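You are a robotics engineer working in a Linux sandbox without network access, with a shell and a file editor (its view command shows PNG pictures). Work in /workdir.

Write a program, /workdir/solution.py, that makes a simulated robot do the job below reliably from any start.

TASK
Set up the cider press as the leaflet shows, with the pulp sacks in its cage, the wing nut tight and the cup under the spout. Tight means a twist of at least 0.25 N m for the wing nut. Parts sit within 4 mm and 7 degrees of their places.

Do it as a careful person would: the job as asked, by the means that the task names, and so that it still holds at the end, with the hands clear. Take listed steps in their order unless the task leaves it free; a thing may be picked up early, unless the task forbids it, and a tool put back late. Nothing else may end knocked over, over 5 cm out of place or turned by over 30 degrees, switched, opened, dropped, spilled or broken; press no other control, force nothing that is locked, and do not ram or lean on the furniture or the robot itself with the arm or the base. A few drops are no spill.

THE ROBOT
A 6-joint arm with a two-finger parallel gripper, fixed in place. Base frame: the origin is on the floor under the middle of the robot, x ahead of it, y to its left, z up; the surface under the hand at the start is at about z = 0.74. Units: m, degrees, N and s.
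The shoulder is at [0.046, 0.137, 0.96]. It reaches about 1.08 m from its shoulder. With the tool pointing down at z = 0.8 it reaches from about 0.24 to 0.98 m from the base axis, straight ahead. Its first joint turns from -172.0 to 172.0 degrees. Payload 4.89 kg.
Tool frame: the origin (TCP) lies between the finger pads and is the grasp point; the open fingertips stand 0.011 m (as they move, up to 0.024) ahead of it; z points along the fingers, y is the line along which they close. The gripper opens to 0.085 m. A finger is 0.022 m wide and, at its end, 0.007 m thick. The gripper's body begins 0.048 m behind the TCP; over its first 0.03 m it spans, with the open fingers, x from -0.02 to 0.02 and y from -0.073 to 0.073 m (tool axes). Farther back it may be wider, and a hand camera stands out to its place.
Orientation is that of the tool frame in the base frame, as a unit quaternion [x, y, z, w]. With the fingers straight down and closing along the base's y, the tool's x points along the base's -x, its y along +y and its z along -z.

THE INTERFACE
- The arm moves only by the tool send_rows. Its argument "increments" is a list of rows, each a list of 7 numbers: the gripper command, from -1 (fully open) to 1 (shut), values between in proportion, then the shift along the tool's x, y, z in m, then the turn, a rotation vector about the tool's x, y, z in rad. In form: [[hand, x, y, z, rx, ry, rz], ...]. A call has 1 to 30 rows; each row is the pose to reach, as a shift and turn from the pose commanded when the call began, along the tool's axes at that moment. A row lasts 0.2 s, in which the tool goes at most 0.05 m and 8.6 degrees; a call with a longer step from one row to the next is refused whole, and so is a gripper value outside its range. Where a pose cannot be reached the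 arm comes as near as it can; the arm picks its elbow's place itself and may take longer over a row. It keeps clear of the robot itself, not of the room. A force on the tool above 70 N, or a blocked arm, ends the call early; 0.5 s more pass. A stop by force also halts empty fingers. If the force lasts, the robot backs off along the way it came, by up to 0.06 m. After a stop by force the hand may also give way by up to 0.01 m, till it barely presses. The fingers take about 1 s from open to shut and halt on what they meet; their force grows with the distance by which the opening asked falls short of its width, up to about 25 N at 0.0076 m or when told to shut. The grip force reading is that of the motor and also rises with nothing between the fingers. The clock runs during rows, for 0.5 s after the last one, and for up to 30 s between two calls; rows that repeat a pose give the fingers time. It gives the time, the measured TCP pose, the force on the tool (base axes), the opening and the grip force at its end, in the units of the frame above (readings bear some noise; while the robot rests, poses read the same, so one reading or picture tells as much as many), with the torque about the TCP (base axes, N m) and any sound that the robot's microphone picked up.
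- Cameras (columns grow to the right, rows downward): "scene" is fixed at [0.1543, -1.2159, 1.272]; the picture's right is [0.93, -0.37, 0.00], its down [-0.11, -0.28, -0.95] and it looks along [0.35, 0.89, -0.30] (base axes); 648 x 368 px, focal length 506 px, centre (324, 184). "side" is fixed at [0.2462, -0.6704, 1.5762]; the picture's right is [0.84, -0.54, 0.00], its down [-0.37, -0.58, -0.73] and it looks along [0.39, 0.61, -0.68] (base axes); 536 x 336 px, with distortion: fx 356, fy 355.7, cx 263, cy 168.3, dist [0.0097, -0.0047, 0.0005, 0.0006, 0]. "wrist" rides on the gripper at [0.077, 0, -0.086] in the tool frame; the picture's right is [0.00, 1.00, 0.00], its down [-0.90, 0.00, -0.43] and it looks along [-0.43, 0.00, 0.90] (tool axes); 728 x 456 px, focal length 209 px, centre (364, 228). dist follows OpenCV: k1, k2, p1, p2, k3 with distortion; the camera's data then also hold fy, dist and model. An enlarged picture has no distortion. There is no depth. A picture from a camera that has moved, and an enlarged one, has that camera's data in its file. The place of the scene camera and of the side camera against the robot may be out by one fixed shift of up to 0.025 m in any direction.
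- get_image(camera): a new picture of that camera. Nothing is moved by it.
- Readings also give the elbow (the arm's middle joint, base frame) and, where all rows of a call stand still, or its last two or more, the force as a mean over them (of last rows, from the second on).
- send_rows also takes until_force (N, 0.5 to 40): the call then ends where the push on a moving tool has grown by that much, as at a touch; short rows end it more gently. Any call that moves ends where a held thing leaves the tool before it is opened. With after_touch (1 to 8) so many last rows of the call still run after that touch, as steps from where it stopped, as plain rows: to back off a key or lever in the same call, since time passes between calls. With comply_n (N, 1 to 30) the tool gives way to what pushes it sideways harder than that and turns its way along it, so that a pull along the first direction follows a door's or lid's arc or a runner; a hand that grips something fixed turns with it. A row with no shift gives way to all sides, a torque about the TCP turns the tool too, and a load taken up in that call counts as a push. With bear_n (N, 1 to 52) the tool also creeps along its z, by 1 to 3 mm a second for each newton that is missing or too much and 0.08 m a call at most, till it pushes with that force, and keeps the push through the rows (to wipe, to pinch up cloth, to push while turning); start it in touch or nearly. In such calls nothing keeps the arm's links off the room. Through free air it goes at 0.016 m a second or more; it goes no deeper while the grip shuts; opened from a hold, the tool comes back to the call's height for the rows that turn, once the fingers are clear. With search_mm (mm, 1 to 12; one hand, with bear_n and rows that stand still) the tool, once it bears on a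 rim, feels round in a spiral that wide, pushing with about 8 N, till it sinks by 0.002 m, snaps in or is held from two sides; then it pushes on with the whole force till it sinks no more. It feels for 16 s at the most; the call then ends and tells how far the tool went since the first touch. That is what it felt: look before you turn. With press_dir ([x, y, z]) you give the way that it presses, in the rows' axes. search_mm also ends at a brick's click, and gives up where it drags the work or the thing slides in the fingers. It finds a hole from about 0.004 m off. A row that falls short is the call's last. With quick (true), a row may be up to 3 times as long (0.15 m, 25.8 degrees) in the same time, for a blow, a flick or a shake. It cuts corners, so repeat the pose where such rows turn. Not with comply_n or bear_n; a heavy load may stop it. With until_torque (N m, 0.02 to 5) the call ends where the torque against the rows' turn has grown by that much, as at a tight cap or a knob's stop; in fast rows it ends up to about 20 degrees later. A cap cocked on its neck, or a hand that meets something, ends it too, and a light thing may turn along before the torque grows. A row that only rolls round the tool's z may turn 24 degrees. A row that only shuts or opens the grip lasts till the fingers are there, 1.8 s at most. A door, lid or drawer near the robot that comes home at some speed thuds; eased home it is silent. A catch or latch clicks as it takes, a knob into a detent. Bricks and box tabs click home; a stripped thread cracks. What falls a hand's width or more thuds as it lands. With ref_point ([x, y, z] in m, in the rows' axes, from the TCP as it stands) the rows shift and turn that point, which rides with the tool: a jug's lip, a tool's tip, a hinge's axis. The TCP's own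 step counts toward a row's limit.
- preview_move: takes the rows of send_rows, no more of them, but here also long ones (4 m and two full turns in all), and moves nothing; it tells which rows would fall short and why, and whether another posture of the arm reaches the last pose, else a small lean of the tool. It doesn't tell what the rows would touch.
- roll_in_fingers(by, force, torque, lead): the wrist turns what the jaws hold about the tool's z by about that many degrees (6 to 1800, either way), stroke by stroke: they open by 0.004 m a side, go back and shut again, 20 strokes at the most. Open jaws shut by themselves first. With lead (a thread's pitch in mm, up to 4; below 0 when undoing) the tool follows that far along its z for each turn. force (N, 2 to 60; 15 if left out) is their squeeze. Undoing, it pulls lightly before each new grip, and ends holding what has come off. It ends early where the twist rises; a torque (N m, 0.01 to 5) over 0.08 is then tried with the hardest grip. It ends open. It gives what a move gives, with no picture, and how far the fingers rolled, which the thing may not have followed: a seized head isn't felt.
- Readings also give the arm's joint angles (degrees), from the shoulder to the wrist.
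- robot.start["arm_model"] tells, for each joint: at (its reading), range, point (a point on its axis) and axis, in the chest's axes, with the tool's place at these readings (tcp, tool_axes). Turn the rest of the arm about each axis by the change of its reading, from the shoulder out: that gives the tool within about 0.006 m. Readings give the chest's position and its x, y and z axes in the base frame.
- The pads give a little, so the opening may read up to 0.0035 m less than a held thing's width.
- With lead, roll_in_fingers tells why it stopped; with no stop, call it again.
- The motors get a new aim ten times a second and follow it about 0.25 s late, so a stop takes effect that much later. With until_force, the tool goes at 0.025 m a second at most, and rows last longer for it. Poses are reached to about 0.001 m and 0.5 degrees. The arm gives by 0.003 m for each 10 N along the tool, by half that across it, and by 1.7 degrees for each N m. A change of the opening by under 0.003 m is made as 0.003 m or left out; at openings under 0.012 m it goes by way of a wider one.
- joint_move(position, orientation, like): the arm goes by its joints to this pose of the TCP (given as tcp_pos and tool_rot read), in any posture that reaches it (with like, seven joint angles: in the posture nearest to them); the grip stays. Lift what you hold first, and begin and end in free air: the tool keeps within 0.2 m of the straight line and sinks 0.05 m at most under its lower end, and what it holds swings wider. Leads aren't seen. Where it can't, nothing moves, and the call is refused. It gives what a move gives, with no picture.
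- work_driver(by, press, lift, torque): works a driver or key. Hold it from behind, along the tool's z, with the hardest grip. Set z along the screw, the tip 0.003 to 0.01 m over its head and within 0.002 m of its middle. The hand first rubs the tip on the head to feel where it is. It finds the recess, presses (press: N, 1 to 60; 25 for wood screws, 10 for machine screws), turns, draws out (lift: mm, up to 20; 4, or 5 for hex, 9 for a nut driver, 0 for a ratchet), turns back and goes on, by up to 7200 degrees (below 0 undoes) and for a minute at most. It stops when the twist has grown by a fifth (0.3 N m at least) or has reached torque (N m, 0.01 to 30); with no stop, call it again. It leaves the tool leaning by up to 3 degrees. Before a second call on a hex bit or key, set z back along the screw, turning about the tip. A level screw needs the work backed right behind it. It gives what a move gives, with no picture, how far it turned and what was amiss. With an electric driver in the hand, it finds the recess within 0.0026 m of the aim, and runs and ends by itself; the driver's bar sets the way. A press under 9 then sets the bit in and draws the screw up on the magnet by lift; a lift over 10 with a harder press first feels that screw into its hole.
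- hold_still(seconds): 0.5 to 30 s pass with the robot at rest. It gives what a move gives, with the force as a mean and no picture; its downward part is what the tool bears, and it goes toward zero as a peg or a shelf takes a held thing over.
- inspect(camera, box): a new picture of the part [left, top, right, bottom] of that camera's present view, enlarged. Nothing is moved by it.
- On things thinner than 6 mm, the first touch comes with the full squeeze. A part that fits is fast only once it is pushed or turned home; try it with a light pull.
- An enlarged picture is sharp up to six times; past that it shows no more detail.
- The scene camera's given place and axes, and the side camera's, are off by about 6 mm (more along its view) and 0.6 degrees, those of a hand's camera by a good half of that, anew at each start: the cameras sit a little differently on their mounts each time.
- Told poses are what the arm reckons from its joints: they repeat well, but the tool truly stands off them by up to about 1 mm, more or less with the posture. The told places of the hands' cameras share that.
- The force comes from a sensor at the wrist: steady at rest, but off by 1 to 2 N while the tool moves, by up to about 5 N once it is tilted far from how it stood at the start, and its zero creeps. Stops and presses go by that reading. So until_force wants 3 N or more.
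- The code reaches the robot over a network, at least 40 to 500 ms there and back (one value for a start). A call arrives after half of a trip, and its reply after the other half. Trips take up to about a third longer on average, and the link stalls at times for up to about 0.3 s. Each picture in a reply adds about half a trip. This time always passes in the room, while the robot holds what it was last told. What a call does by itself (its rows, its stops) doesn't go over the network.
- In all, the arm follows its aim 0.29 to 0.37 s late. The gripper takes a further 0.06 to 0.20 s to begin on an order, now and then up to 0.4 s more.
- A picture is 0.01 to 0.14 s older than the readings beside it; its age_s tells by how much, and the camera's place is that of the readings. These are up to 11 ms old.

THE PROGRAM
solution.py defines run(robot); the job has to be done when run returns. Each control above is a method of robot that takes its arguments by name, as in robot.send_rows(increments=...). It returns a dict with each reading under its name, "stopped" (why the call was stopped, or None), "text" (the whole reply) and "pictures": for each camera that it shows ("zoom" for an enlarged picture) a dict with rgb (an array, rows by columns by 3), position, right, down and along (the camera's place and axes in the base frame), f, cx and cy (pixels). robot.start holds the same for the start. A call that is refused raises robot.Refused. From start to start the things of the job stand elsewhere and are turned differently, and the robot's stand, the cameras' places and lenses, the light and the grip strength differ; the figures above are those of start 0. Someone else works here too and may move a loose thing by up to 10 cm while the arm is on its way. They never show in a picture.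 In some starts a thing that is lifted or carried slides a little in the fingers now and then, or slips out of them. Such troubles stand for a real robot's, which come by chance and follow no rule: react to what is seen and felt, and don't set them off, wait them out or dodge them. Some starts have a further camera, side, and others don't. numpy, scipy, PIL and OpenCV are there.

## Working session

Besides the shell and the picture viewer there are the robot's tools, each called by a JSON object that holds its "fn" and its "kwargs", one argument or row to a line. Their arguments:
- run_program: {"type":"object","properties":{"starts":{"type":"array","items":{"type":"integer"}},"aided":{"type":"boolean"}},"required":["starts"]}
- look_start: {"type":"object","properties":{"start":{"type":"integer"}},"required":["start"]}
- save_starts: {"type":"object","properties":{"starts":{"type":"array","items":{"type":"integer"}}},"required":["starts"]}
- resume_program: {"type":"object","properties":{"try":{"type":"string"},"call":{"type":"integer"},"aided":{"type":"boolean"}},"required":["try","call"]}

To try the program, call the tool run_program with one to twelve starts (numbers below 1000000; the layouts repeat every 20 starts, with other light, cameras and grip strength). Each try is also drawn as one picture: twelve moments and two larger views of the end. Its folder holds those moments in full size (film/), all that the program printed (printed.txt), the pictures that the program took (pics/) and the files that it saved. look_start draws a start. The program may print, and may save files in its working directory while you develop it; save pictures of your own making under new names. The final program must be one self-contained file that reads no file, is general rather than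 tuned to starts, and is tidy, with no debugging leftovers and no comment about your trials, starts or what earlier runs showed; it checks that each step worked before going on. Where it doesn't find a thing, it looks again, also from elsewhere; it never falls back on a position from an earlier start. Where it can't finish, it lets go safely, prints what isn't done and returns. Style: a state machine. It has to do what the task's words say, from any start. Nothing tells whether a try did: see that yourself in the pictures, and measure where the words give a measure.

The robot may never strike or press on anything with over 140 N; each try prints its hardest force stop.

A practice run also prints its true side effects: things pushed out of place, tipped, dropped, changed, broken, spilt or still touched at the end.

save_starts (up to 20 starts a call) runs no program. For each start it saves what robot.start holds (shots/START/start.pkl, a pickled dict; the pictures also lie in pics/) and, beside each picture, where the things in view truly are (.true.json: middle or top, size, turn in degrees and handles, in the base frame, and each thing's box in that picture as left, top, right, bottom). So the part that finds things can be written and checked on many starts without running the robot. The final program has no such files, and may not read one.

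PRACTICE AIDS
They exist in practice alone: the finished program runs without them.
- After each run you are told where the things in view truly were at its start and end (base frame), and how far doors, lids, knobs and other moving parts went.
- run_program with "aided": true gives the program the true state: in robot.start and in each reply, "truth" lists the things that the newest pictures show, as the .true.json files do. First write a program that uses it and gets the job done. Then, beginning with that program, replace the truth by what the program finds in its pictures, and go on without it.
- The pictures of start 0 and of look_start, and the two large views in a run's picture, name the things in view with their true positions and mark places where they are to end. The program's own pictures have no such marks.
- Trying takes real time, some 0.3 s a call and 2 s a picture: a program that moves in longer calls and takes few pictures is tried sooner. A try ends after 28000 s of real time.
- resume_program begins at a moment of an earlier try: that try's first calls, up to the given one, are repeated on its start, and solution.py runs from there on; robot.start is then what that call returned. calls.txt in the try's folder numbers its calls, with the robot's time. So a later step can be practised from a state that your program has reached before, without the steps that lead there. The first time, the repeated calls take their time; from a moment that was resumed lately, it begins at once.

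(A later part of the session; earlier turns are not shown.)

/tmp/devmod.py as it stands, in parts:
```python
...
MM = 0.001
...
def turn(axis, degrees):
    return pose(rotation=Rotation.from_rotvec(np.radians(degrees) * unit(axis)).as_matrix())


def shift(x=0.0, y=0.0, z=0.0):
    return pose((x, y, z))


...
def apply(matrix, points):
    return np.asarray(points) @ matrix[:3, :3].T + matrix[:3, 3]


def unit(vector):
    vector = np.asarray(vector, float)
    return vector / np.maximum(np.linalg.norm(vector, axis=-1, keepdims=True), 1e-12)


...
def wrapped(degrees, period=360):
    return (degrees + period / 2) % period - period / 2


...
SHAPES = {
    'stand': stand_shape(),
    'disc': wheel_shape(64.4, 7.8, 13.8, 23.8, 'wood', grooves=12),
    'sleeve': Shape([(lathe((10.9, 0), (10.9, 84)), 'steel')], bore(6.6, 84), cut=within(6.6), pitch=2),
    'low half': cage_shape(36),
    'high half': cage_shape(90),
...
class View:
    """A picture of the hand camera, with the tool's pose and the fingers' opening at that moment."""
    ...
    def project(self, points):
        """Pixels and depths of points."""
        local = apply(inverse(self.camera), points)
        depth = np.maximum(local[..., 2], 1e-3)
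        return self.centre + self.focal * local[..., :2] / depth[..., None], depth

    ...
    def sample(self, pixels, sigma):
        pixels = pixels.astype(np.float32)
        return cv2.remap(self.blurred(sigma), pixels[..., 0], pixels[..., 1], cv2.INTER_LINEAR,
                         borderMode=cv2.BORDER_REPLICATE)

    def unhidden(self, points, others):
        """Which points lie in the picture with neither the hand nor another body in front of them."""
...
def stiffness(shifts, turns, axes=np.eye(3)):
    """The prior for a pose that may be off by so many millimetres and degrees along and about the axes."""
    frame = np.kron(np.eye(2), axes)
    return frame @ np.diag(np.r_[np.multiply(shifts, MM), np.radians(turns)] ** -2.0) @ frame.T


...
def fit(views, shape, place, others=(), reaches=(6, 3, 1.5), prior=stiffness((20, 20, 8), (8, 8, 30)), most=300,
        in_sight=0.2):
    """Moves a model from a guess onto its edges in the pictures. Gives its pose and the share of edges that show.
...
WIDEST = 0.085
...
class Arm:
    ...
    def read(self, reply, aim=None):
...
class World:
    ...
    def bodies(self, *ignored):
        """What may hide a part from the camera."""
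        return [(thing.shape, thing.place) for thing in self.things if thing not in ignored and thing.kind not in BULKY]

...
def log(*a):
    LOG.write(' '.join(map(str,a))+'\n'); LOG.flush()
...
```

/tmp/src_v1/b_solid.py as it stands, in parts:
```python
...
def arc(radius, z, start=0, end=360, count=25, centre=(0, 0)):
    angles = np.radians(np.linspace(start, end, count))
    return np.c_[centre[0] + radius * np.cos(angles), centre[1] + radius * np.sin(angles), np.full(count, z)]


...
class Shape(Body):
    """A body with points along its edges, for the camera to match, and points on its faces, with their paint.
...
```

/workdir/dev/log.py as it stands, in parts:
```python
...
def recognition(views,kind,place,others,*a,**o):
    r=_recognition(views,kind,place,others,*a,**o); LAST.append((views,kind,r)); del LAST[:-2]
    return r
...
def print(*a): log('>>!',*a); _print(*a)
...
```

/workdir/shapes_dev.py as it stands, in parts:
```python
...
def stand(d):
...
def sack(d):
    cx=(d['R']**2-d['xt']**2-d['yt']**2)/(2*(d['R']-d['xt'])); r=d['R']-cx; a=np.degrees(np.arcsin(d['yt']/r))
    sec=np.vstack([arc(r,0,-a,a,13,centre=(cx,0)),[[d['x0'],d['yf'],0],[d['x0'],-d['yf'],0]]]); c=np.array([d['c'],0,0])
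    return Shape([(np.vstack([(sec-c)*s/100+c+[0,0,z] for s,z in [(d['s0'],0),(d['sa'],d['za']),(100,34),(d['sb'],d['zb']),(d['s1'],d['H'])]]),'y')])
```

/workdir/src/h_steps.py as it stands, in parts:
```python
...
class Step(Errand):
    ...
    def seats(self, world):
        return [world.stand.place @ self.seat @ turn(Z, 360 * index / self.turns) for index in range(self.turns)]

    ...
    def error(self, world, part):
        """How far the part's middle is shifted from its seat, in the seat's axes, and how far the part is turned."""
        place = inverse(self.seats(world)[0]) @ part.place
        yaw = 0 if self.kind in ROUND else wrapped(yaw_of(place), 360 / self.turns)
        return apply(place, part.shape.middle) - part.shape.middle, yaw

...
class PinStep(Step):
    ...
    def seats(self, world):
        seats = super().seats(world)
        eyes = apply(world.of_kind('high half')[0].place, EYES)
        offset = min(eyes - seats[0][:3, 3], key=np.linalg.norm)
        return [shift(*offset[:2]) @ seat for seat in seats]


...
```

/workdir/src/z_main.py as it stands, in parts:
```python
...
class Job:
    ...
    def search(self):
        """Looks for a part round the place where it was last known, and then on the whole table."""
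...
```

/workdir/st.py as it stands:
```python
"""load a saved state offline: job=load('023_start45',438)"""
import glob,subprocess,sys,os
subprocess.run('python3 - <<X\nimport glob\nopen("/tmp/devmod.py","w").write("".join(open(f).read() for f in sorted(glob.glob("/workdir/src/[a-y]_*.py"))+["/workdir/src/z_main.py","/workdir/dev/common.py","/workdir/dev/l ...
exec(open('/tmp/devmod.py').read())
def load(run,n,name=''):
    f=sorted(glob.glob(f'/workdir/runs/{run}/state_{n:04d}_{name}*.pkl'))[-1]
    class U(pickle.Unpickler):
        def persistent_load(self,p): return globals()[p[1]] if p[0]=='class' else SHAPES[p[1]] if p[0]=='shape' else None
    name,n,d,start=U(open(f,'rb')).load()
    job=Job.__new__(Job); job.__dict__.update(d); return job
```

```bash
cd /workdir && cat >> st.py <<'EOF'
import re
from PIL import Image
def pic_map(run):
    calls=[(int(l.split()[0]),l.split()[3]) for l in open(f'/workdir/runs/{run}/calls.txt')]
    ns=[n for n,name in calls if name in('get_image','inspect')]
    fs=sorted([f for f in glob.glob(f'/workdir/runs/{run}/pics/*.png') if not os.path.basename(f).startswith('000')],key=lambda f:int(os.path.basename(f).split('_')[0]))
    assert len(ns)==len(fs),(len(ns),len(fs))
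    return dict(zip(ns,fs))
def view_of(f,mount,opening=WIDEST):
    d=json.load(open(f[:-4]+'.json')); d=d.get('camera',d) if isinstance(d.get('camera',d),dict) else d
    d['rgb']=np.array(Image.open(f).convert('RGB')); return View(d,opening,mount)
def views_before(run,n,count,mount):
    m=pic_map(run); return [view_of(m[k],mount) for k in sorted(m) if k<=n][-count:] if 0 else [view_of(m[k],mount) for k in [k for k in sorted(m) if k<=n][-count:]]
EOF
cat runs/028_start66/pics/322_zoom.json | head -c 600; echo
cat > t13.py <<'EOF'
exec(open('st.py').read())
cases=[]
for run in [os.path.basename(r) for r in sorted(glob.glob('runs/02[268]_*'))+sorted(glob.glob('runs/019_*'))]:
    L=open(f'runs/{run}/log.txt').read().split('\n')
    try: pic_map(run)
    except AssertionError as e: print(run,e); continue
    for i,l in enumerate(L):
        if l.startswith('== locate'): last=int(re.search(r'#(\d+)',l)[1])
        if l.startswith('== check') and 'sack' in l:
            n=int(re.search(r'#(\d+)',l)[1]); t=next(x for x in L[i:] if x.startswith('>> '))
            m=re.search(r'TRUE \[([^]]*)\] yaw (-?\d+) tilt (\d+)',t)
            try: job=load(run,last,'locate')
            except Exception as e: print(run,last,e); continue
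            cnt=int(re.search(r' x(\d)',[x for x in L[:i] if x.startswith('>  fit')][-1])[1])
            tr=np.array(m[1].split(),float)+(0.8,0,0)
            cases.append((run,last,n,cnt,tr,int(m[2]),float(t.split('miss ')[1].split()[0])))
pickle.dump(cases,open('sackcases.pkl','wb'))
for c in cases: print(c)
EOF
timeout 500 python3 -u t13.py
```

```text
>>! ('022_start43', 303, 310, 2, array([ 0.1, -3. ,  0. ]), -4, 0.68)
>>! ('022_start43', 317, 327, 3, array([ 1.1, -2. ,  0. ]), -3, 0.6)
>>! ('022_start43', 354, 361, 2, array([-5.5,  2. ,  0. ]), 1, 1.52)
>>! ('022_start43', 368, 378, 3, array([-4.5,  2. ,  0. ]), 1, 1.31)
>>! ('022_start43', 385, 395, 3, array([-4.5,  2. ,  0. ]), 1, 1.19)
>>! ('022_start43', 402, 412, 3, array([-4.5,  2. ,  0. ]), 1, 1.13)
>>! ('022_start43', 419, 429, 3, array([-4.5,  1. ,  0. ]), 1, 1.38)
>>! ('026_start49', 283, 292, 3, array([ 7.1, -4. ,  0. ]), 3, 2.17)
>>! ('026_start49', 301, 311, 3, array([1.1, 1. , 0. ]), 1, 0.42)
>>! ('026_start49', 363, 370, 2, array([-6.5,  0. ,  0. ]), 3, 1.58)
>>! ('026_start49', 379, 386, 2, array([-1.5, -2. ,  0. ]), 2, 0.4)
>>! ('026_start49', 386, 395, 3, array([3.1, 0. , 0. ]), 1, 0.85)
>>! ('026_start49', 404, 414, 3, array([2.1, 1. , 0. ]), 1, 0.71)
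>>! ('026_start49', 423, 433, 3, array([2.1, 2. , 0. ]), 2, 0.72)
>>! ('026_start49', 442, 452, 3, array([3.1, 1. , 0. ]), 1, 0.75)
>>! ('026_start49', 461, 471, 3, array([2.1, 2. , 0. ]), 1, 0.65)
>>! ('026_start57', 326, 333, 2, array([ 0.1, -1.4,  0. ]), 1, 0.29)
>>! ('026_start57', 435, 442, 2, array([0.7, 5.2, 0. ]), -2, 1.37)
>>! ('026_start57', 451, 458, 2, array([0.5, 1.2, 0. ]), 0, 0.55)
>>! ('026_start58', 290, 297, 2, array([ 4.1, -4. ,  0. ]), -1, 1.48)
>>! ('026_start58', 305, 312, 2, array([1.1, 1. , 0. ]), -1, 0.27)
>>! ('026_start58', 365, 372, 2, array([-1.5, -1. ,  0. ]), -1, 0.66)
>>! ('026_start58', 380, 387, 2, array([ 0.5, -1. ,  0. ]), -1, 0.46)
>>! ('026_start65', 281, 288, 2, array([  0.1, -18. ,   0. ]), -19, 2.12)
>>! ('026_start65', 297, 304, 2, array([  1.1, -11. ,   0. ]), -16, 1.52)
>>! ('026_start65', 312, 319, 2, array([ 0.1, -8. ,  0. ]), -12, 1.95)
>>! ('026_start65', 327, 334, 2, array([ 1.1, -4. ,  0. ]), -6, 1.12)
>>! ('026_start65', 342, 349, 2, array([ 1.1, -2. ,  0. ]), -2, 0.66)
>>! ('026_start65', 402, 409, 2, array([0.5, 5. , 0. ]), 174, 1.15)
>>! ('026_start65', 417, 424, 2, array([ 0.5, -1. ,  0. ]), 177, 0.56)
>>! ('028_start60', 295, 302, 2, array([4.1, 1.3, 0. ]), -2, 1.0)
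>>! ('028_start60', 310, 317, 2, array([0.1, 0.2, 0. ]), -2, 0.53)
>>! ('028_start63', 438, 447, 3, array([4.1, 3. , 0. ]), 2, 1.09)
>>! ('028_start63', 455, 465, 3, array([0.1, 2. , 0. ]), 2, 0.27)(>>! ('028_start63', 519, 526, 2, array([-3.5,  1. ,  0. ]), 1('028_st>>! ('028_start63', 534, 541, 2, array([0.5, 0. , 0. ]), ('028_sta>>! ('028_start66', 300, 307, 2, array([-2.9, -8. ,  ('028_start66', 3>>! ('028_start66', 316, 323, 2, array([ 1.1, -1.('028_start66', 316, >>! ('028_start66', 332, 339, 2, array([0.1, ('028_start66', 332, >>! ('028_start66', 348, 355, 2, array([-('028_start66', 348, 355, 2, >>! ('028_start66', 384, 391, 2, arra('028_start66', 384, 391, 2, arra>>! ('028_start66', 399, 406, 2, ('028_start66', 399, 406, 2, array>>! ('028_start79', 274, 281,('028_start79', 274, 281, 2, array([ 3.1>>! ('028_start79', 290, ('028_start79', 290, 297, 2, array([ 0.1, -1>>! ('028_start79', 3('028_start79', 349, 356, 2, array([-5.5,  0. , >>! ('028_start79('028_start79', 365, 372, 2, array([ 0.5, -1. ,  0. ]), 1, 0.12)
```

```bash
cd /workdir && echo 'print=_print' >> st.py && cat > t14.py <<'EOF'
exec(open('st.py').read())
cases=pickle.load(open('sackcases.pkl','rb'))
part=int(sys.argv[1])
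for run,last,n,cnt,tr,yaw,miss in cases[part::2]:
    job=load(run,last,'locate'); W=job.world; step=job.step; sack=job.part
    views=views_before(run,n,cnt,job.arm.mount)
    seat=step.seats(W)[0]; sgn=np.sign(seat[0,0]*W.stand.place[0,0]); t0=time.process_time()
    truth=np.r_[tr[:2]*sgn,wrapped(yaw,180)]
    res=[]
    for a,dy in [(a,0) for a in (-21,-14,-7,0,7,14,21)]+[(0,-7),(0,7)]:
        g=seat@turn(Z,a)@shift(0,dy*MM)
        p,s=recognition(views,'sack',g,W.bodies(sack),reaches=(6,3,1.5,1),prior=stiffness((8,8,0.2),(0.1,0.1,8)))
        sack.place=p; o,y=step.error(W,sack); res.append((s,np.r_[o[:2]/MM,y]))
    res.sort(key=lambda r:-r[0]); b=res[0]
    wrong=[r for r in res if np.abs(r[1]-b[1]).max()>3.5]
    print(run[4:],n,truth,f'best {b[0]:.2f} err',b[1]-truth,f'x{len(res)-len(wrong)}',f'next {wrong[0][0]:.2f} {wrong[0][1]-truth}' if wrong else '',f'{time.process_time()-t0:.1f}s')
EOF
export OMP_NUM_THREADS=1; (timeout 550 python3 -u t14.py 0 > /tmp/o0 2>&1 & timeout 550 python3 -u t14.py 1 > /tmp/o1 2>&1; wait); cat /tmp/o0 /tmp/o1 | sort
```

```text
    exec(open('st.py').read())
    ~~~~^^^^^^^^^^^^^^^^^^^^^^
  File "/workdir/t14.py", line 1, in <module>
  File "<string>", line 19, in <module>
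NameError: name 'WIDEST' is not defined
Traceback (most recent call last):
start43 327 [ 1.1 -2.  -3. ] best 0.22 err [-0.4 -0.3 -0. ] x5 next 0.17 [-0.5  7.6 11.5] 0.7s
start43 378 [ 4.5 -2.   1. ] best 0.27 err [ 0.4  0.5 -0.4] x6 next 0.16 [ -0.4  -9.  -14.9] 0.6s
start43 412 [ 4.5 -2.   1. ] best 0.29 err [-0.2  0.9 -0.5] x6 next 0.15 [ -1.1  -8.9 -15. ] 0.6s
start49 292 [ 7.1 -4.   3. ] best 0.10 err [-2.8  1.6 -4. ] x1 next 0.09 [-1.7 -6.  -5.3] 0.6s
start49 370 [ 6.5 -0.   3. ] best 0.23 err [-0.3 -0.7 -0.6] x3 next 0.08 [-3.9  7.6  6.9] 0.4s
start49 395 [3.1 0.  1. ] best 0.21 err [ 0.3 -0.4  0.8] x5 next 0.14 [ -0.8 -11.3 -20.2] 0.6s
start49 433 [2.1 2.  2. ] best 0.21 err [ 0.6 -0.9 -0.1] x5 next 0.14 [ -0.6 -11.6 -19.7] 0.6s
start49 471 [2.1 2.  1. ] best 0.19 err [ 0.3 -1.   0.6] x5 next 0.15 [ -0.9 -11.7 -19.2] 0.6s
start57 442 [-0.7 -5.2 -2. ] best 0.28 err [0.7 0.  0.1] x6 next 0.22 [ -0.7 -10.7 -16.7] 0.4s
start58 297 [ 4.1 -4.  -1. ] best 0.22 err [-0.8  0.9 -0.6] x4 next 0.18 [ -1.2  -7.  -10.6] 0.4s
start58 372 [ 1.5  1.  -1. ] best 0.24 err [ 0.6  1.1 -0.7] x5 next 0.20 [ 0.3  8.3 11.9] 0.4s
start60 317 [ 0.1  0.2 -2. ] best 0.22 err [0.5 1.4 0.1] x5 next 0.16 [ -1.6 -11.9 -21.2] 0.4s
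start63 465 [0.1 2.  2. ] best 0.15 err [ 0.3 -1.8 -0.2] x6 next 0.10 [  0.2  -9.1 -13.8] 0.6s
start63 541 [-0.5 -0.   1. ] best 0.14 err [ 0.5 -1.  -0.7] x5 next 0.13 [-0.   6.4 10.2] 0.4s
start65 288 [  0.1 -18.  -19. ] best 0.25 err [ 0.4 -0.2 -1.2] x2 next 0.13 [ 2.1  7.3 13.5] 0.4s
start65 319 [  0.1  -8.  -12. ] best 0.25 err [-0.5  0.1 -1.6] x3 next 0.16 [0.2 5.5 8. ] 0.4s
start65 349 [ 1.1 -2.  -2. ] best 0.25 err [ 0.7  0.1 -0.9] x4 next 0.22 [1.1 3.3 5.9] 0.4s
start65 424 [-0.5  1.  -3. ] best 0.25 err [ 0.2  0.4 -0.9] x6 next 0.20 [-0.6 11.3 18.1] 0.4s
start66 323 [ 1.1 -1.  -2. ] best 0.24 err [0.2 0.6 0.1] x5 next 0.14 [ -1.5  -8.5 -15.3] 0.4s
start66 355 [-0.9  9.  12. ] best 0.19 err [-0.1 -0.3 -0.4] x2 next 0.18 [  1.4  -9.7 -12.4] 0.4s
start66 406 [-0.5 -1.  -2. ] best 0.24 err [ 0.4 -0.7 -1.1] x5 next 0.19 [ -0.9  -8.6 -14.1] 0.4s
start79 297 [ 0.1 -1.   0. ] best 0.26 err [-0.   1.2 -0.9] x5 next 0.20 [ -1.3 -10.1 -18.5] 0.4s
start79 372 [-0.5  1.   1. ] best 0.27 err [ 0.1 -0.6 -0.7] x5 next 0.22 [ 0.  -5.2 -7.8] 0.4s
```

```bash
cd /workdir && python3 - <<'EOF'
s=open('st.py').read().split('\n')
s[2]='_src="".join(open(f).read() for f in sorted(glob.glob("/workdir/src/[a-y]_*.py"))+["/workdir/src/z_main.py","/workdir/dev/common.py","/workdir/dev/log.py"]).replace("open(\'log.txt\', \'w\')","open(\'/dev/null\',\'w\')")'
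s[3]='exec(compile(_src,"devsrc","exec"))'
open('st.py','w').write('\n'.join(s))
EOF
cat src/b_solid.py; cat > t14.py <<'EOF'
exec(open('st.py').read())
cases=pickle.load(open('sackcases.pkl','rb'))
part=int(sys.argv[1])
section = np.vstack([arc(59.5, 0, -73, 73, 13, centre=(1.2, 0)), [(15.7, 49, 0), (15.7, -49, 0)]]); core = np.array([37, 0, 0])
SHAPES['top']=Shape([(np.vstack([(section - core) * scale + core + (0, 0, z) for scale, z in ((0.8,69),(0.865,70))]), 'sack')])
for run,last,n,cnt,tr,yaw,miss in cases[part::2]:
    job=load(run,last,'locate'); W=job.world; step=job.step; sack=job.part
    views=views_before(run,n,cnt,job.arm.mount)
    seat=step.seats(W)[0]; sgn=np.sign(seat[0,0]*W.stand.place[0,0]); t0=time.process_time()
    truth=np.r_[tr[:2]*sgn,wrapped(yaw,180)]
    res=[]
    for a,dy in [(a,0) for a in (-21,-14,-7,0,7,14,21)]+[(0,-7),(0,7)]:
        g=seat@turn(Z,a)@shift(0,dy*MM)
        p,s=fit(views,SHAPES['top'],g,W.bodies(sack),reaches=(8,4,2,1),prior=stiffness((8,8,0.2),(0.1,0.1,8)))
        sack.place=p; o,y=step.error(W,sack); res.append((s,np.r_[o[:2]/MM,y]))
    res.sort(key=lambda r:-r[0]); b=res[0]
    wrong=[r for r in res if np.abs(r[1]-b[1]).max()>3.5]
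    print(run[9:],n,truth,f'best {b[0]:.2f} err',b[1]-truth,f'x{len(res)-len(wrong)}',f'next {wrong[0][0]:.2f} {wrong[0][1]-truth}' if wrong else '')
EOF
export OMP_NUM_THREADS=1; (timeout 550 python3 -u t14.py 0 > /tmp/o0 2>&1 & timeout 550 python3 -u t14.py 1 > /tmp/o1 2>&1; wait); cat /tmp/o0 /tmp/o1 | sort | sed 's/  */ /g'
```

```text
# ---------------------------------------------------------------------------------------------------------------
# Solid models: unions of convex pieces, given in millimetres
# ---------------------------------------------------------------------------------------------------------------

def box(x, y, z):
    return np.array(list(itertools.product(x, y, z)), float)


def arc(radius, z, start=0, end=360, count=25, centre=(0, 0)):
    angles = np.radians(np.linspace(start, end, count))
    return np.c_[centre[0] + radius * np.cos(angles), centre[1] + radius * np.sin(angles), np.full(count, z)]


def lathe(*profile, count=24, centre=(0, 0)):
    """Corners of a round piece from its (radius, height) pairs."""
    return np.vstack([arc(radius, z, count=count + 1, centre=centre)[:-1] for radius, z in profile])


def rod(start, end, radius):
    axis = unit(np.subtract(end, start))
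    across = unit(np.cross(axis, np.eye(3)[np.argmin(abs(axis))]))
    ring = arc(radius, 0, count=17)[:-1] @ np.array([across, np.cross(axis, across), axis])
    return np.vstack([ring + start, ring + end])


class Body:
    """Convex pieces, as the planes that bound them."""

    def __init__(self, planes):
        self.planes = np.vstack(planes)
        self.starts = np.cumsum([0] + [len(piece) for piece in planes[:-1]])

    def distance(self, points):
        """A lower bound of each point's distance from the body, negative inside."""
        heights = self.planes[:, :3] @ points.T + self.planes[:, 3:]
        return np.maximum.reduceat(heights, self.starts).min(0)

    def hides(self, points, eye, grow=-0.4 * MM):
        """Which points have the body between them and the eye."""
        at_points = self.planes[:, :3] @ points.T + (self.planes[:, 3:] - grow)
        slope = (self.planes[:, :3] @ eye + self.planes[:, 3] - grow)[:, None] - at_points
        crossing = -at_points / np.where(abs(slope) < 1e-12, 1e-12, slope)
        enter = np.maximum.reduceat(np.where(slope < 0, crossing, 0), self.starts)
        leave = np.minimum.reduceat(np.where(slope >= 0, crossing, 1), self.starts)
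        return (enter < leave).any(0)


def bounding_planes(corners):
    return np.unique(ConvexHull(corners).equations.round(7), axis=0)


class Shape(Body):
    """A body with points along its edges, for the camera to match, and points on its faces, with their paint.

    pieces: (corners, paint); a piece without paint is only an obstacle and shows no edges.
    marks: (polyline, normal) for edges that the pieces lack, such as the rim of a bore.
    cut: tells which points lie in a hollow of the pieces.
    """

    def __init__(self, pieces, marks=(), cut=None, pitch=2.5):
        super().__init__([bounding_planes(corners * MM) for corners, _ in pieces])
        edges, faces, paints = [], [], []
        for corners, paint in pieces:
            hull = ConvexHull(corners)
            spots = self._face_points(hull, 1.6 * pitch)
            faces.append(spots)
            paints += [paint or ''] * len(spots)
            if paint:
                edges += self._hull_edges(hull, pitch)
        edges, faces = np.vstack(edges or [np.zeros((0, 13))]), np.vstack(faces)
        exposed = self.distance((edges[:, :3] + 0.3 * unit(edges[:, 6:9] + edges[:, 9:12])) * MM) > 0
        outside = self.distance((faces[:, :3] + 0.3 * faces[:, 3:]) * MM) > 0
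        if cut:
            exposed &= ~cut(edges[:, :3])
            outside &= ~cut(faces[:, :3])
        lines = [self._along(a, b, normal, normal, True, pitch)
                 for line, normal in marks for a, b in zip(line, line[1:])]
        edges = np.vstack([edges[exposed]] + lines)
        self.points, self.tangents = edges[:, :3] * MM, edges[:, 3:6]
        self.sides, self.sharp = (edges[:, 6:9], edges[:, 9:12]), edges[:, 12] > 0
        self.skin, self.skin_normals = faces[outside, :3] * MM, faces[outside, 3:]
        self.paints = np.array(paints)[outside]
        corners = np.vstack([corners for corners, _ in pieces]) * MM
        self.vertices, self.corners = corners, corners[ConvexHull(corners).vertices]
        self.bounds = np.array([corners.min(0), corners.max(0)])
        self.middle = self.bounds.mean(0)
        self.radius = np.linalg.norm(corners - self.middle, axis=1).max()
        self.cloud = np.vstack([self.skin, corners])

    @staticmethod
    def _along(a, b, normal, other_normal, sharp, pitch):
        count = max(1, round(np.linalg.norm(b - a) / pitch))
        points = a + np.outer((np.arange(count) + 0.5) / count, b - a)
        return np.c_[points, np.tile(np.r_[unit(b - a), normal, other_normal, sharp], (count, 1))]

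    def _hull_edges(self, hull, pitch):
        normals = hull.equations[:, :3]
        for face, corner in itertools.product(range(len(normals)), range(3)):
            neighbour = hull.neighbors[face, corner]
            bend = normals[face] @ normals[neighbour]
            if neighbour > face and bend < 0.99995:
                a, b = hull.points[np.delete(hull.simplices[face], corner)]
                yield self._along(a, b, normals[face], normals[neighbour], bend < 0.8, pitch)

    @staticmethod
    def _face_points(hull, pitch):
        triangles = hull.points[hull.simplices]
        areas = np.linalg.norm(np.cross(triangles[:, 1] - triangles[:, 0], triangles[:, 2] - triangles[:, 0]), axis=1)
        count = max(8, int(hull.area / pitch ** 2))
        index = np.arange(count) + 0.5
        which = np.searchsorted(np.cumsum(areas) / areas.sum(), index / count)
        a, b = np.sqrt(index * 0.7548777 % 1), index * 0.5698403 % 1
        weights = np.c_[1 - a, a * (1 - b), a * b]
        return np.c_[np.einsum('nk,nkd->nd', weights, triangles[which]), hull.equations[which, :3]]

    def outline(self, eye):
        """Indices of the edge points that show from an eye given in the shape's own frame."""
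        sight = unit(eye - self.points)
        first, second = (np.sum(side * sight, 1) for side in self.sides)
        index = np.flatnonzero(np.where(self.sharp, np.maximum(first, second) > 0.05, first * second < 0))
        return index[~self.hides(self.points[index], eye)]
43 310 [ 0.1 -3. -4. ] best 0.50 err [-0.1 0.7 -0.6] x6 next 0.38 [-0.1 8. 11.7]
43 327 [ 1.1 -2. -3. ] best 0.49 err [-0.4 0.8 -0.1] x6 next 0.33 [ -3.4 -12.2 -21.6]
43 361 [ 5.5 -2. 1. ] best 0.39 err [-0. -0.8 0.2] x6 next 0.29 [ -1.3 -11.5 -18.1]
43 378 [ 4.5 -2. 1. ] best 0.42 err [ 0.3 0.5 -0.3] x6 next 0.29 [-0.8 9.2 15. ]
43 395 [ 4.5 -2. 1. ] best 0.43 err [-0.2 0.5 -0.4] x6 next 0.29 [-1.2 8.9 14.6]
43 412 [ 4.5 -2. 1. ] best 0.41 err [-0.2 0.9 -0.4] x6 next 0.29 [-1.3 9.4 14.5]
43 429 [ 4.5 -1. 1. ] best 0.42 err [ 0.3 -1.2 -0.2] x6 next 0.30 [ -0.8 -11.2 -17.2]
49 292 [ 7.1 -4. 3. ] best 0.40 err [0.5 0.6 0.5] x4 next 0.30 [ -0.9 -11.8 -20.2]
49 311 [1.1 1. 1. ] best 0.40 err [ 0.7 -0.1 0.5] x6 next 0.33 [ 0.7 -4.7 -6.9]
49 370 [ 6.5 -0. 3. ] best 0.33 err [-0.4 -0.4 -0.4] x6 next 0.28 [ -2.2 -13.4 -22.9]
49 386 [1.5 2. 2. ] best 0.31 err [-2.9 12.1 21.2] x1 next 0.30 [-0.5 -0.2 -0.2]
49 395 [3.1 0. 1. ] best 0.38 err [0.5 0. 0.4] x6 next 0.30 [ 0.5 -4. -6.8]
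49 414 [2.1 1. 1. ] best 0.38 err [ 0.9 -0. 0.2] x6 next 0.32 [ 1. -4.6 -7.5]
49 433 [2.1 2. 2. ] best 0.40 err [ 0.6 -0.6 -0.3] x6 next 0.32 [ 1. -5.2 -8.5]
49 452 [3.1 1. 1. ] best 0.35 err [0. 0.7 0.2] x6 next 0.31 [ 0.2 -4.4 -7.8]
49 471 [2.1 2. 1. ] best 0.38 err [ 0.5 -0.5 0.3] x6 next 0.35 [ 0.9 -5.2 -7.7]
57 333 [ 0.1 -1.4 1. ] best 0.35 err [0.2 0.9 0.6] x6 next 0.32 [-0.4 8. 12.7]
57 442 [-0.7 -5.2 -2. ] best 0.35 err [ -1.6 -13.1 -21.3] x1 next 0.32 [ 0.8 5.2 10.4]
57 458 [-0.5 -1.2 0. ] best 0.33 err [ 0. -1. 1.3] x7 next 0.33 [ -1.7 -13. -20.9]
58 297 [ 4.1 -4. -1. ] best 0.39 err [-0.7 -0.2 -0.5] x5 next 0.33 [-0.9 -5.1 -8.4]
58 312 [ 1.1 1. -1. ] best 0.37 err [-0.1 -0.1 -0.1] x6 next 0.35 [ 0.1 -3.3 -4.7]
58 372 [ 1.5 1. -1. ] best 0.30 err [ 0.3 8.2 11.5] x1 next 0.29 [ -1.5 -11.3 -20.8]
58 387 [-0.5 1. -1. ] best 0.30 err [ 0.9 7.3 10.6] x1 next 0.29 [ -0.7 -10.8 -18.9]
60 302 [ 4.1 1.3 -2. ] best 0.29 err [0.8 4.1 5.8] x1 next 0.28 [ -0.4 -7.4 -12.7]
60 317 [ 0.1 0.2 -2. ] best 0.28 err [ 0.1 -6.9 -11.8] x1 next 0.27 [1. 4.6 5.8]
63 447 [4.1 3. 2. ] best 0.30 err [-0. -0.4 -0.5] x6 next 0.29 [ 0. -6. -9.3]
63 465 [0.1 2. 2. ] best 0.26 err [ 0.7 -9.1 -14.4] x2 next 0.21 [ 0.6 -1.1 -0.2]
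63 526 [ 3.5 -1. 1. ] best 0.18 err [ -0.7 -9.5 -17.7] x2 next 0.18 [-0.4 9.2 14.1]
63 541 [-0.5 -0. 1. ] best 0.20 err [ 0.1 6.4 10.5] x1 next 0.19 [ 0.1 -6.9 -11.3]
65 288 [ 0.1 -18. -19. ] best 0.35 err [ 0.4 -0.2 -0.8] x3 next 0.28 [ 2.6 10.9 19.3]
65 304 [ 1.1 -11. -16. ] best 0.35 err [ 0.4 -0.7 -0.7] x3 next 0.31 [1.8 5. 9.5]
65 319 [ 0.1 -8. -12. ] best 0.37 err [-0.5 0.1 -1.1] x6 next 0.26 [-2.7 21.8 37.6]
65 334 [ 1.1 -4. -6. ] best 0.37 err [-0.4 0.2 -0.9] x6 next 0.33 [-1. -4.7 -8.5]
65 349 [ 1.1 -2. -2. ] best 0.37 err [ 0.7 -0.6 -0.4] x6 next 0.33 [1. 2.3 4.4]
65 409 [-0.5 -5. -6. ] best 0.27 err [ 0.4 0. -0.1] x6 next 0.24 [-0.1 11.9 20. ]
65 424 [-0.5 1. -3. ] best 0.26 err [ 0.1 -0.1 -0.8] x6 next 0.25 [-0.6 11. 17.9]
66 307 [-2.9 -8. -8. ] best 0.43 err [-0. -0.5 -0.3] x5 next 0.41 [ 0.6 7.4 12.8]
66 323 [ 1.1 -1. -2. ] best 0.39 err [ 0.1 -1.2 -0.9] x6 next 0.32 [-0.1 -5.9 -8.6]
66 339 [0.1 6. 6. ] best 0.41 err [ 0. -1.3 0. ] x6 next 0.40 [ 0.3 -9.8 -14.8]
66 355 [-0.9 9. 12. ] best 0.42 err [ 1.6 -11.1 -17.1] x5 next 0.41 [ 0.4 -1.6 -0.2]
66 391 [ 0.5 -9. -4. ] best 0.34 err [-0.1 -0.7 -1. ] x6 next 0.30 [ -1.4 -7.6 -13.3]
66 406 [-0.5 -1. -2. ] best 0.30 err [ 0.3 -1.1 -0.9] x6 next 0.28 [-0.4 8.8 14.6]
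79 281 [ 3.1 -1. 0. ] best 0.49 err [ 0.1 0.2 -0.1] x6 next 0.37 [ -0.3 -6.1 -10.2]
79 297 [ 0.1 -1. 0. ] best 0.47 err [ 0.2 0.6 -0.6] x5 next 0.39 [ 0. -4.4 -8.1]
79 356 [ 5.5 -0. 2. ] best 0.33 err [ 0.3 -0.1 0.1] x5 next 0.33 [-0.8 7.9 13.2]
79 372 [-0.5 1. 1. ] best 0.34 err [-2.2 12.1 20.7] x1 next 0.33 [ 0.1 -0.4 -0.5]
```

```bash
cd /workdir && cat > t15.py <<'EOF'
exec(open('st.py').read())
cases=pickle.load(open('sackcases.pkl','rb'))
tiles=[]; data=[]
for run,last,n,cnt,tr,yaw,miss in cases:
    job=load(run,last,'locate'); W=job.world; step=job.step; sack=job.part
    views=views_before(run,n,cnt,job.arm.mount)
    seat=step.seats(W)[0]; sgn=np.sign(seat[0,0]*W.stand.place[0,0])
    truth=np.r_[tr[:2]*sgn,wrapped(yaw,180)]
    x,y=np.meshgrid(np.arange(-5,76),np.arange(-75,76),indexing='ij'); P=apply(seat,np.stack([x,y,70+0*x],-1)*MM)
    ims=[]
    for v in views:
        px,_=v.project(P); im=cv2.remap(v.rgb,px[...,0].astype('f4'),px[...,1].astype('f4'),cv2.INTER_LINEAR)
        seen=v.unhidden(P.reshape(-1,3),W.bodies(sack)).reshape(x.shape)
        ims.append((im,seen))
    data.append((run,n,truth,ims))
    if (run[9:],n) in [('49',292),('49',386),('57',442),('58',372),('60',302),('63',465),('63',526),('63',541),('66',355),('79',372),('65',288),('43',361)]:
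        tiles.append(np.hstack([np.where(s[...,None],i,i//3+np.array([0,0,90],'u1')) for i,s in ims[:2]]))
pickle.dump(data,open('sackrect.pkl','wb'))
im=np.vstack([np.hstack(tiles[i:i+2]) for i in range(0,12,2)])
cv2.imwrite('v/a.png',cv2.resize(im[...,::-1],None,fx=2,fy=2,interpolation=cv2.INTER_CUBIC))
EOF
timeout 550 python3 -u t15.py
```

```text
(no output)
```

View /workdir/v/a.png

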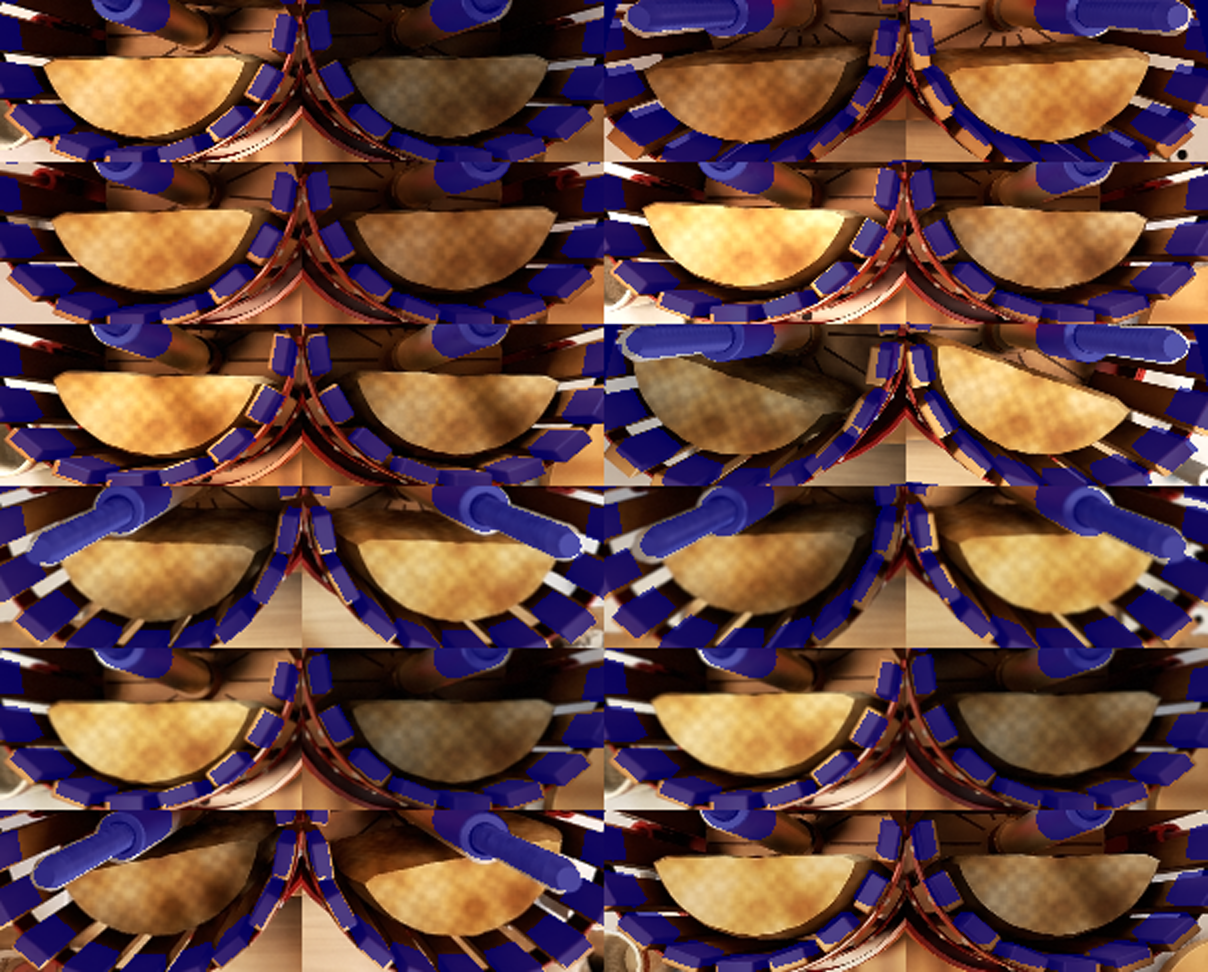

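```bash
cd /workdir && cat > t14.py <<'EOF'
exec(open('st.py').read())
cases=pickle.load(open('sackcases.pkl','rb'))
part=int(sys.argv[1])
def sack_in_cage(views, seat, others, dbg):
    """The level pose near the seat at which the pictures turn lighter inward all round the rim of a sack's top."""
    shape, reach = SHAPES['sack'], 22
    top = (shape.points[:, 2] > shape.bounds[1, 2] - 0.1 * MM)
    rim, inward = shape.points[top] - shape.middle, -unit((shape.sides[0] + shape.sides[1])[top] * (1, 1, 0))
    cells = apply(seat, shape.middle + np.stack(np.meshgrid(*[np.arange(-80, 81)] * 2, 35, indexing='ij'), -1)[:, :, 0] * MM)
    slopes = 0
    for view in views:
        slope = np.array(np.gradient(view.sample(view.project(cells)[0], 1)[..., 1]))
        seen = view.unhidden(cells.reshape(-1, 3), others).reshape(slope.shape[1:])
        slopes = slopes + seen * slope / (np.hypot(*slope) + 0.06)
    windows = sliding_window_view(slopes, (2 * reach + 1,) * 2, axis=(1, 2))
    yaws, scores = np.arange(-30, 31), []
    for yaw in yaws:
        i, j = np.round(apply(turn(Z, yaw), rim)[:, :2] / MM).astype(int).T + 80 - reach
        scores.append(np.einsum('kn,knij->ij', apply(turn(Z, yaw), inward).T[:2], windows[:, i, j]))
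    best, x, y = np.unravel_index(np.argmax(scores), np.shape(scores))
    scores=np.array(scores)/len(rim)/len(views); dbg.append(scores.max()); s=scores.copy(); s[max(best-4,0):best+5,max(x-3,0):x+4,max(y-3,0):y+4]=0; dbg.append(s.max())
    return seat @ shift(*shape.middle + np.array([x - reach, y - reach, 0]) * MM) @ turn(Z, yaws[best]) @ shift(*-shape.middle)
for run,last,n,cnt,tr,yaw,miss in cases[part::2]:
    job=load(run,last,'locate'); W=job.world; step=job.step; sack=job.part
    views=views_before(run,n,cnt,job.arm.mount)
    seat=step.seats(W)[0]; sgn=np.sign(seat[0,0]*W.stand.place[0,0]); t0=time.process_time()
    truth=np.r_[tr[:2]*sgn,wrapped(yaw,180)]; dbg=[]
    sack.place=sack_in_cage(views,seat,W.bodies(sack),dbg); o,y=step.error(W,sack); e1=np.r_[o[:2]/MM,y]-truth; t1=time.process_time()-t0
    sack.place,s=recognition(views,'sack',sack.place,W.bodies(sack),reaches=(4,2,1),prior=stiffness((5,5,0.2),(0.1,0.1,5))); o,y=step.error(W,sack); e2=np.r_[o[:2]/MM,y]-truth
    print(run[9:],n,truth,f'{dbg[0]:.2f}/{dbg[1]:.2f}',e1,f'{s:.2f}',e2,f'{t1:.1f}s')
EOF
export OMP_NUM_THREADS=1; (timeout 550 python3 -u t14.py 0 > /tmp/o0 2>&1 & timeout 550 python3 -u t14.py 1 > /tmp/o1 2>&1; wait); cat /tmp/o0 /tmp/o1 | sort | sed 's/  */ /g'
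```

```text
43 310 [ 0.1 -3. -4. ] 0.72/0.59 [-0.1 1. 0. ] 0.25 [ 0. 0.4 -0.4] 0.4s
43 327 [ 1.1 -2. -3. ] 0.67/0.51 [-0.1 1. 0. ] 0.22 [-0.4 -0.3 -0. ] 0.6s
43 361 [ 5.5 -2. 1. ] 0.75/0.63 [ 0.5 -1. -1. ] 0.27 [ 0. -0.5 -0.1] 0.5s
43 378 [ 4.5 -2. 1. ] 0.70/0.56 [ 0.5 -1. -1. ] 0.25 [ 0.4 -0. -0.4] 0.7s
43 395 [ 4.5 -2. 1. ] 0.69/0.58 [ 0.5 -1. -1. ] 0.27 [-0.1 0.2 -0.5] 0.8s
43 412 [ 4.5 -2. 1. ] 0.71/0.56 [ 0.5 -0. -1. ] 0.28 [-0.2 0.8 -0.5] 0.8s
43 429 [ 4.5 -1. 1. ] 0.72/0.55 [ 0.5 -1. -1. ] 0.28 [ 0.3 -1.6 -0.5] 1.0s
49 292 [ 7.1 -4. 3. ] 0.64/0.54 [0.9 1. 0. ] 0.18 [ 0.4 -0.4 0.5] 0.6s
49 311 [1.1 1. 1. ] 0.65/0.55 [0.9 0. 1. ] 0.19 [ 0.7 -0.9 0.4] 0.5s
49 370 [ 6.5 -0. 3. ] 0.74/0.65 [-0.5 -0. 0. ] 0.20 [-0.3 0. -0.6] 0.5s
49 386 [1.5 2. 2. ] 0.76/0.65 [-0.5 -0. 0. ] 0.20 [-0.5 -1.4 -0.2] 0.6s
49 395 [3.1 0. 1. ] 0.64/0.52 [ 0.9 -0. -1. ] 0.21 [ 0.3 -0.4 0.7] 0.7s
49 414 [2.1 1. 1. ] 0.62/0.52 [ 1.9 0. -1. ] 0.19 [ 0.8 -0.4 0.5] 0.7s
49 433 [2.1 2. 2. ] 0.60/0.51 [0.9 0. 0. ] 0.21 [ 0.6 -0.9 -0.1] 0.7s
49 452 [3.1 1. 1. ] 0.63/0.52 [ 0.9 0. -1. ] 0.20 [-0.1 -0.1 0.5] 0.7s
49 471 [2.1 2. 1. ] 0.62/0.52 [ 0.9 -1. -1. ] 0.19 [ 0.4 -1. 0.6] 0.8s
57 333 [ 0.1 -1.4 1. ] 0.64/0.52 [-0.1 2.4 1. ] 0.24 [0.1 0.3 0.2] 0.3s
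57 442 [-0.7 -5.2 -2. ] 0.72/0.65 [ 0.7 -0.8 0. ] 0.27 [ 0.8 -1.2 -0.1] 0.5s
57 458 [-0.5 -1.2 0. ] 0.79/0.64 [ 0.5 -0.8 0. ] 0.29 [ 0.6 -1.3 0.1] 0.4s
58 297 [ 4.1 -4. -1. ] 0.70/0.60 [-0.1 1. 1. ] 0.21 [-0.7 -0.8 -0.4] 0.3s
58 312 [ 1.1 1. -1. ] 0.74/0.56 [-0.1 0. 0. ] 0.21 [-0.1 -1.1 -0.3] 0.3s
58 372 [ 1.5 1. -1. ] 0.70/0.65 [0.5 2. 1. ] 0.23 [ 0.6 0.9 -0.7] 0.5s
58 387 [-0.5 1. -1. ] 0.74/0.67 [1.5 1. 1. ] 0.22 [ 1.1 0.5 -0.4] 0.5s
60 302 [ 4.1 1.3 -2. ] 0.62/0.51 [0.9 0.7 0. ] 0.24 [-0.1 -1.1 0.3] 0.6s
60 317 [ 0.1 0.2 -2. ] 0.60/0.51 [0.9 0.8 0. ] 0.21 [0.5 1.4 0.1] 0.6s
63 447 [4.1 3. 2. ] 0.59/0.51 [-0.1 1. -1. ] 0.18 [-0.1 -1.4 -0.4] 0.4s
63 465 [0.1 2. 2. ] 0.52/0.45 [ 0.9 -1. -1. ] 0.15 [ 0.3 -1.6 -0.3] 1.0s
63 526 [ 3.5 -1. 1. ] 0.73/0.64 [ 0.5 1. -1. ] 0.16 [ 0.5 -1.1 -1.8] 0.6s
63 541 [-0.5 -0. 1. ] 0.73/0.65 [ 0.5 0. -1. ] 0.14 [ 0.5 -1. -0.7] 0.8s
65 288 [ 0.1 -18. -19. ] 0.63/0.58 [0.9 0. 0. ] 0.26 [ 0.4 -0.3 -1.2] 0.3s
65 304 [ 1.1 -11. -16. ] 0.63/0.57 [ 0.9 -0. 0. ] 0.28 [ 0.4 -0.3 -1. ] 0.4s
65 319 [ 0.1 -8. -12. ] 0.64/0.57 [-0.1 1. 0. ] 0.25 [-0.5 0.1 -1.6] 0.3s
65 334 [ 1.1 -4. -6. ] 0.68/0.57 [-0.1 -0. -1. ] 0.23 [-0.4 -0.3 -1.2] 0.4s
65 349 [ 1.1 -2. -2. ] 0.70/0.56 [ 0.9 -0. 0. ] 0.25 [ 0.7 -0.1 -0.9] 0.4s
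65 409 [-0.5 -5. -6. ] 0.68/0.61 [0.5 0. 0. ] 0.26 [ 0.4 1. -0.1] 0.5s
65 424 [-0.5 1. -3. ] 0.67/0.65 [-0.5 1. -1. ] 0.25 [ 0.2 0.4 -0.9] 0.6s
66 307 [-2.9 -8. -8. ] 0.59/0.49 [-0.1 -0. 0. ] 0.21 [-0. 0.2 -0.5] 0.6s
66 323 [ 1.1 -1. -2. ] 0.54/0.46 [-0.1 -0. -1. ] 0.24 [0.2 0.7 0.1] 0.7s
66 339 [0.1 6. 6. ] 0.55/0.47 [-0.1 -1. 0. ] 0.20 [-0.3 0.2 -0.5] 0.7s
66 355 [-0.9 9. 12. ] 0.58/0.52 [-0.1 -1. 0. ] 0.18 [-0. -0.6 -0.3] 0.6s
66 391 [ 0.5 -9. -4. ] 0.72/0.65 [-0.5 1. -1. ] 0.24 [-0.1 -0.6 -1.5] 0.7s
66 406 [-0.5 -1. -2. ] 0.72/0.69 [0.5 0. 0. ] 0.25 [ 0.4 -0.6 -1.1] 0.6s
79 281 [ 3.1 -1. 0. ] 0.63/0.51 [0.9 0. 0. ] 0.29 [-0.1 1. -0.4] 0.6s
79 297 [ 0.1 -1. 0. ] 0.59/0.50 [0.9 1. 0. ] 0.26 [ 0. 1.2 -0.9] 0.6s
79 356 [ 5.5 -0. 2. ] 0.73/0.64 [ 0.5 -1. -2. ] 0.28 [ 0.3 -0.1 -0.1] 0.5s
79 372 [-0.5 1. 1. ] 0.79/0.66 [ 0.5 -1. -1. ] 0.27 [ 0.1 -0.6 -0.8] 0.6s
```

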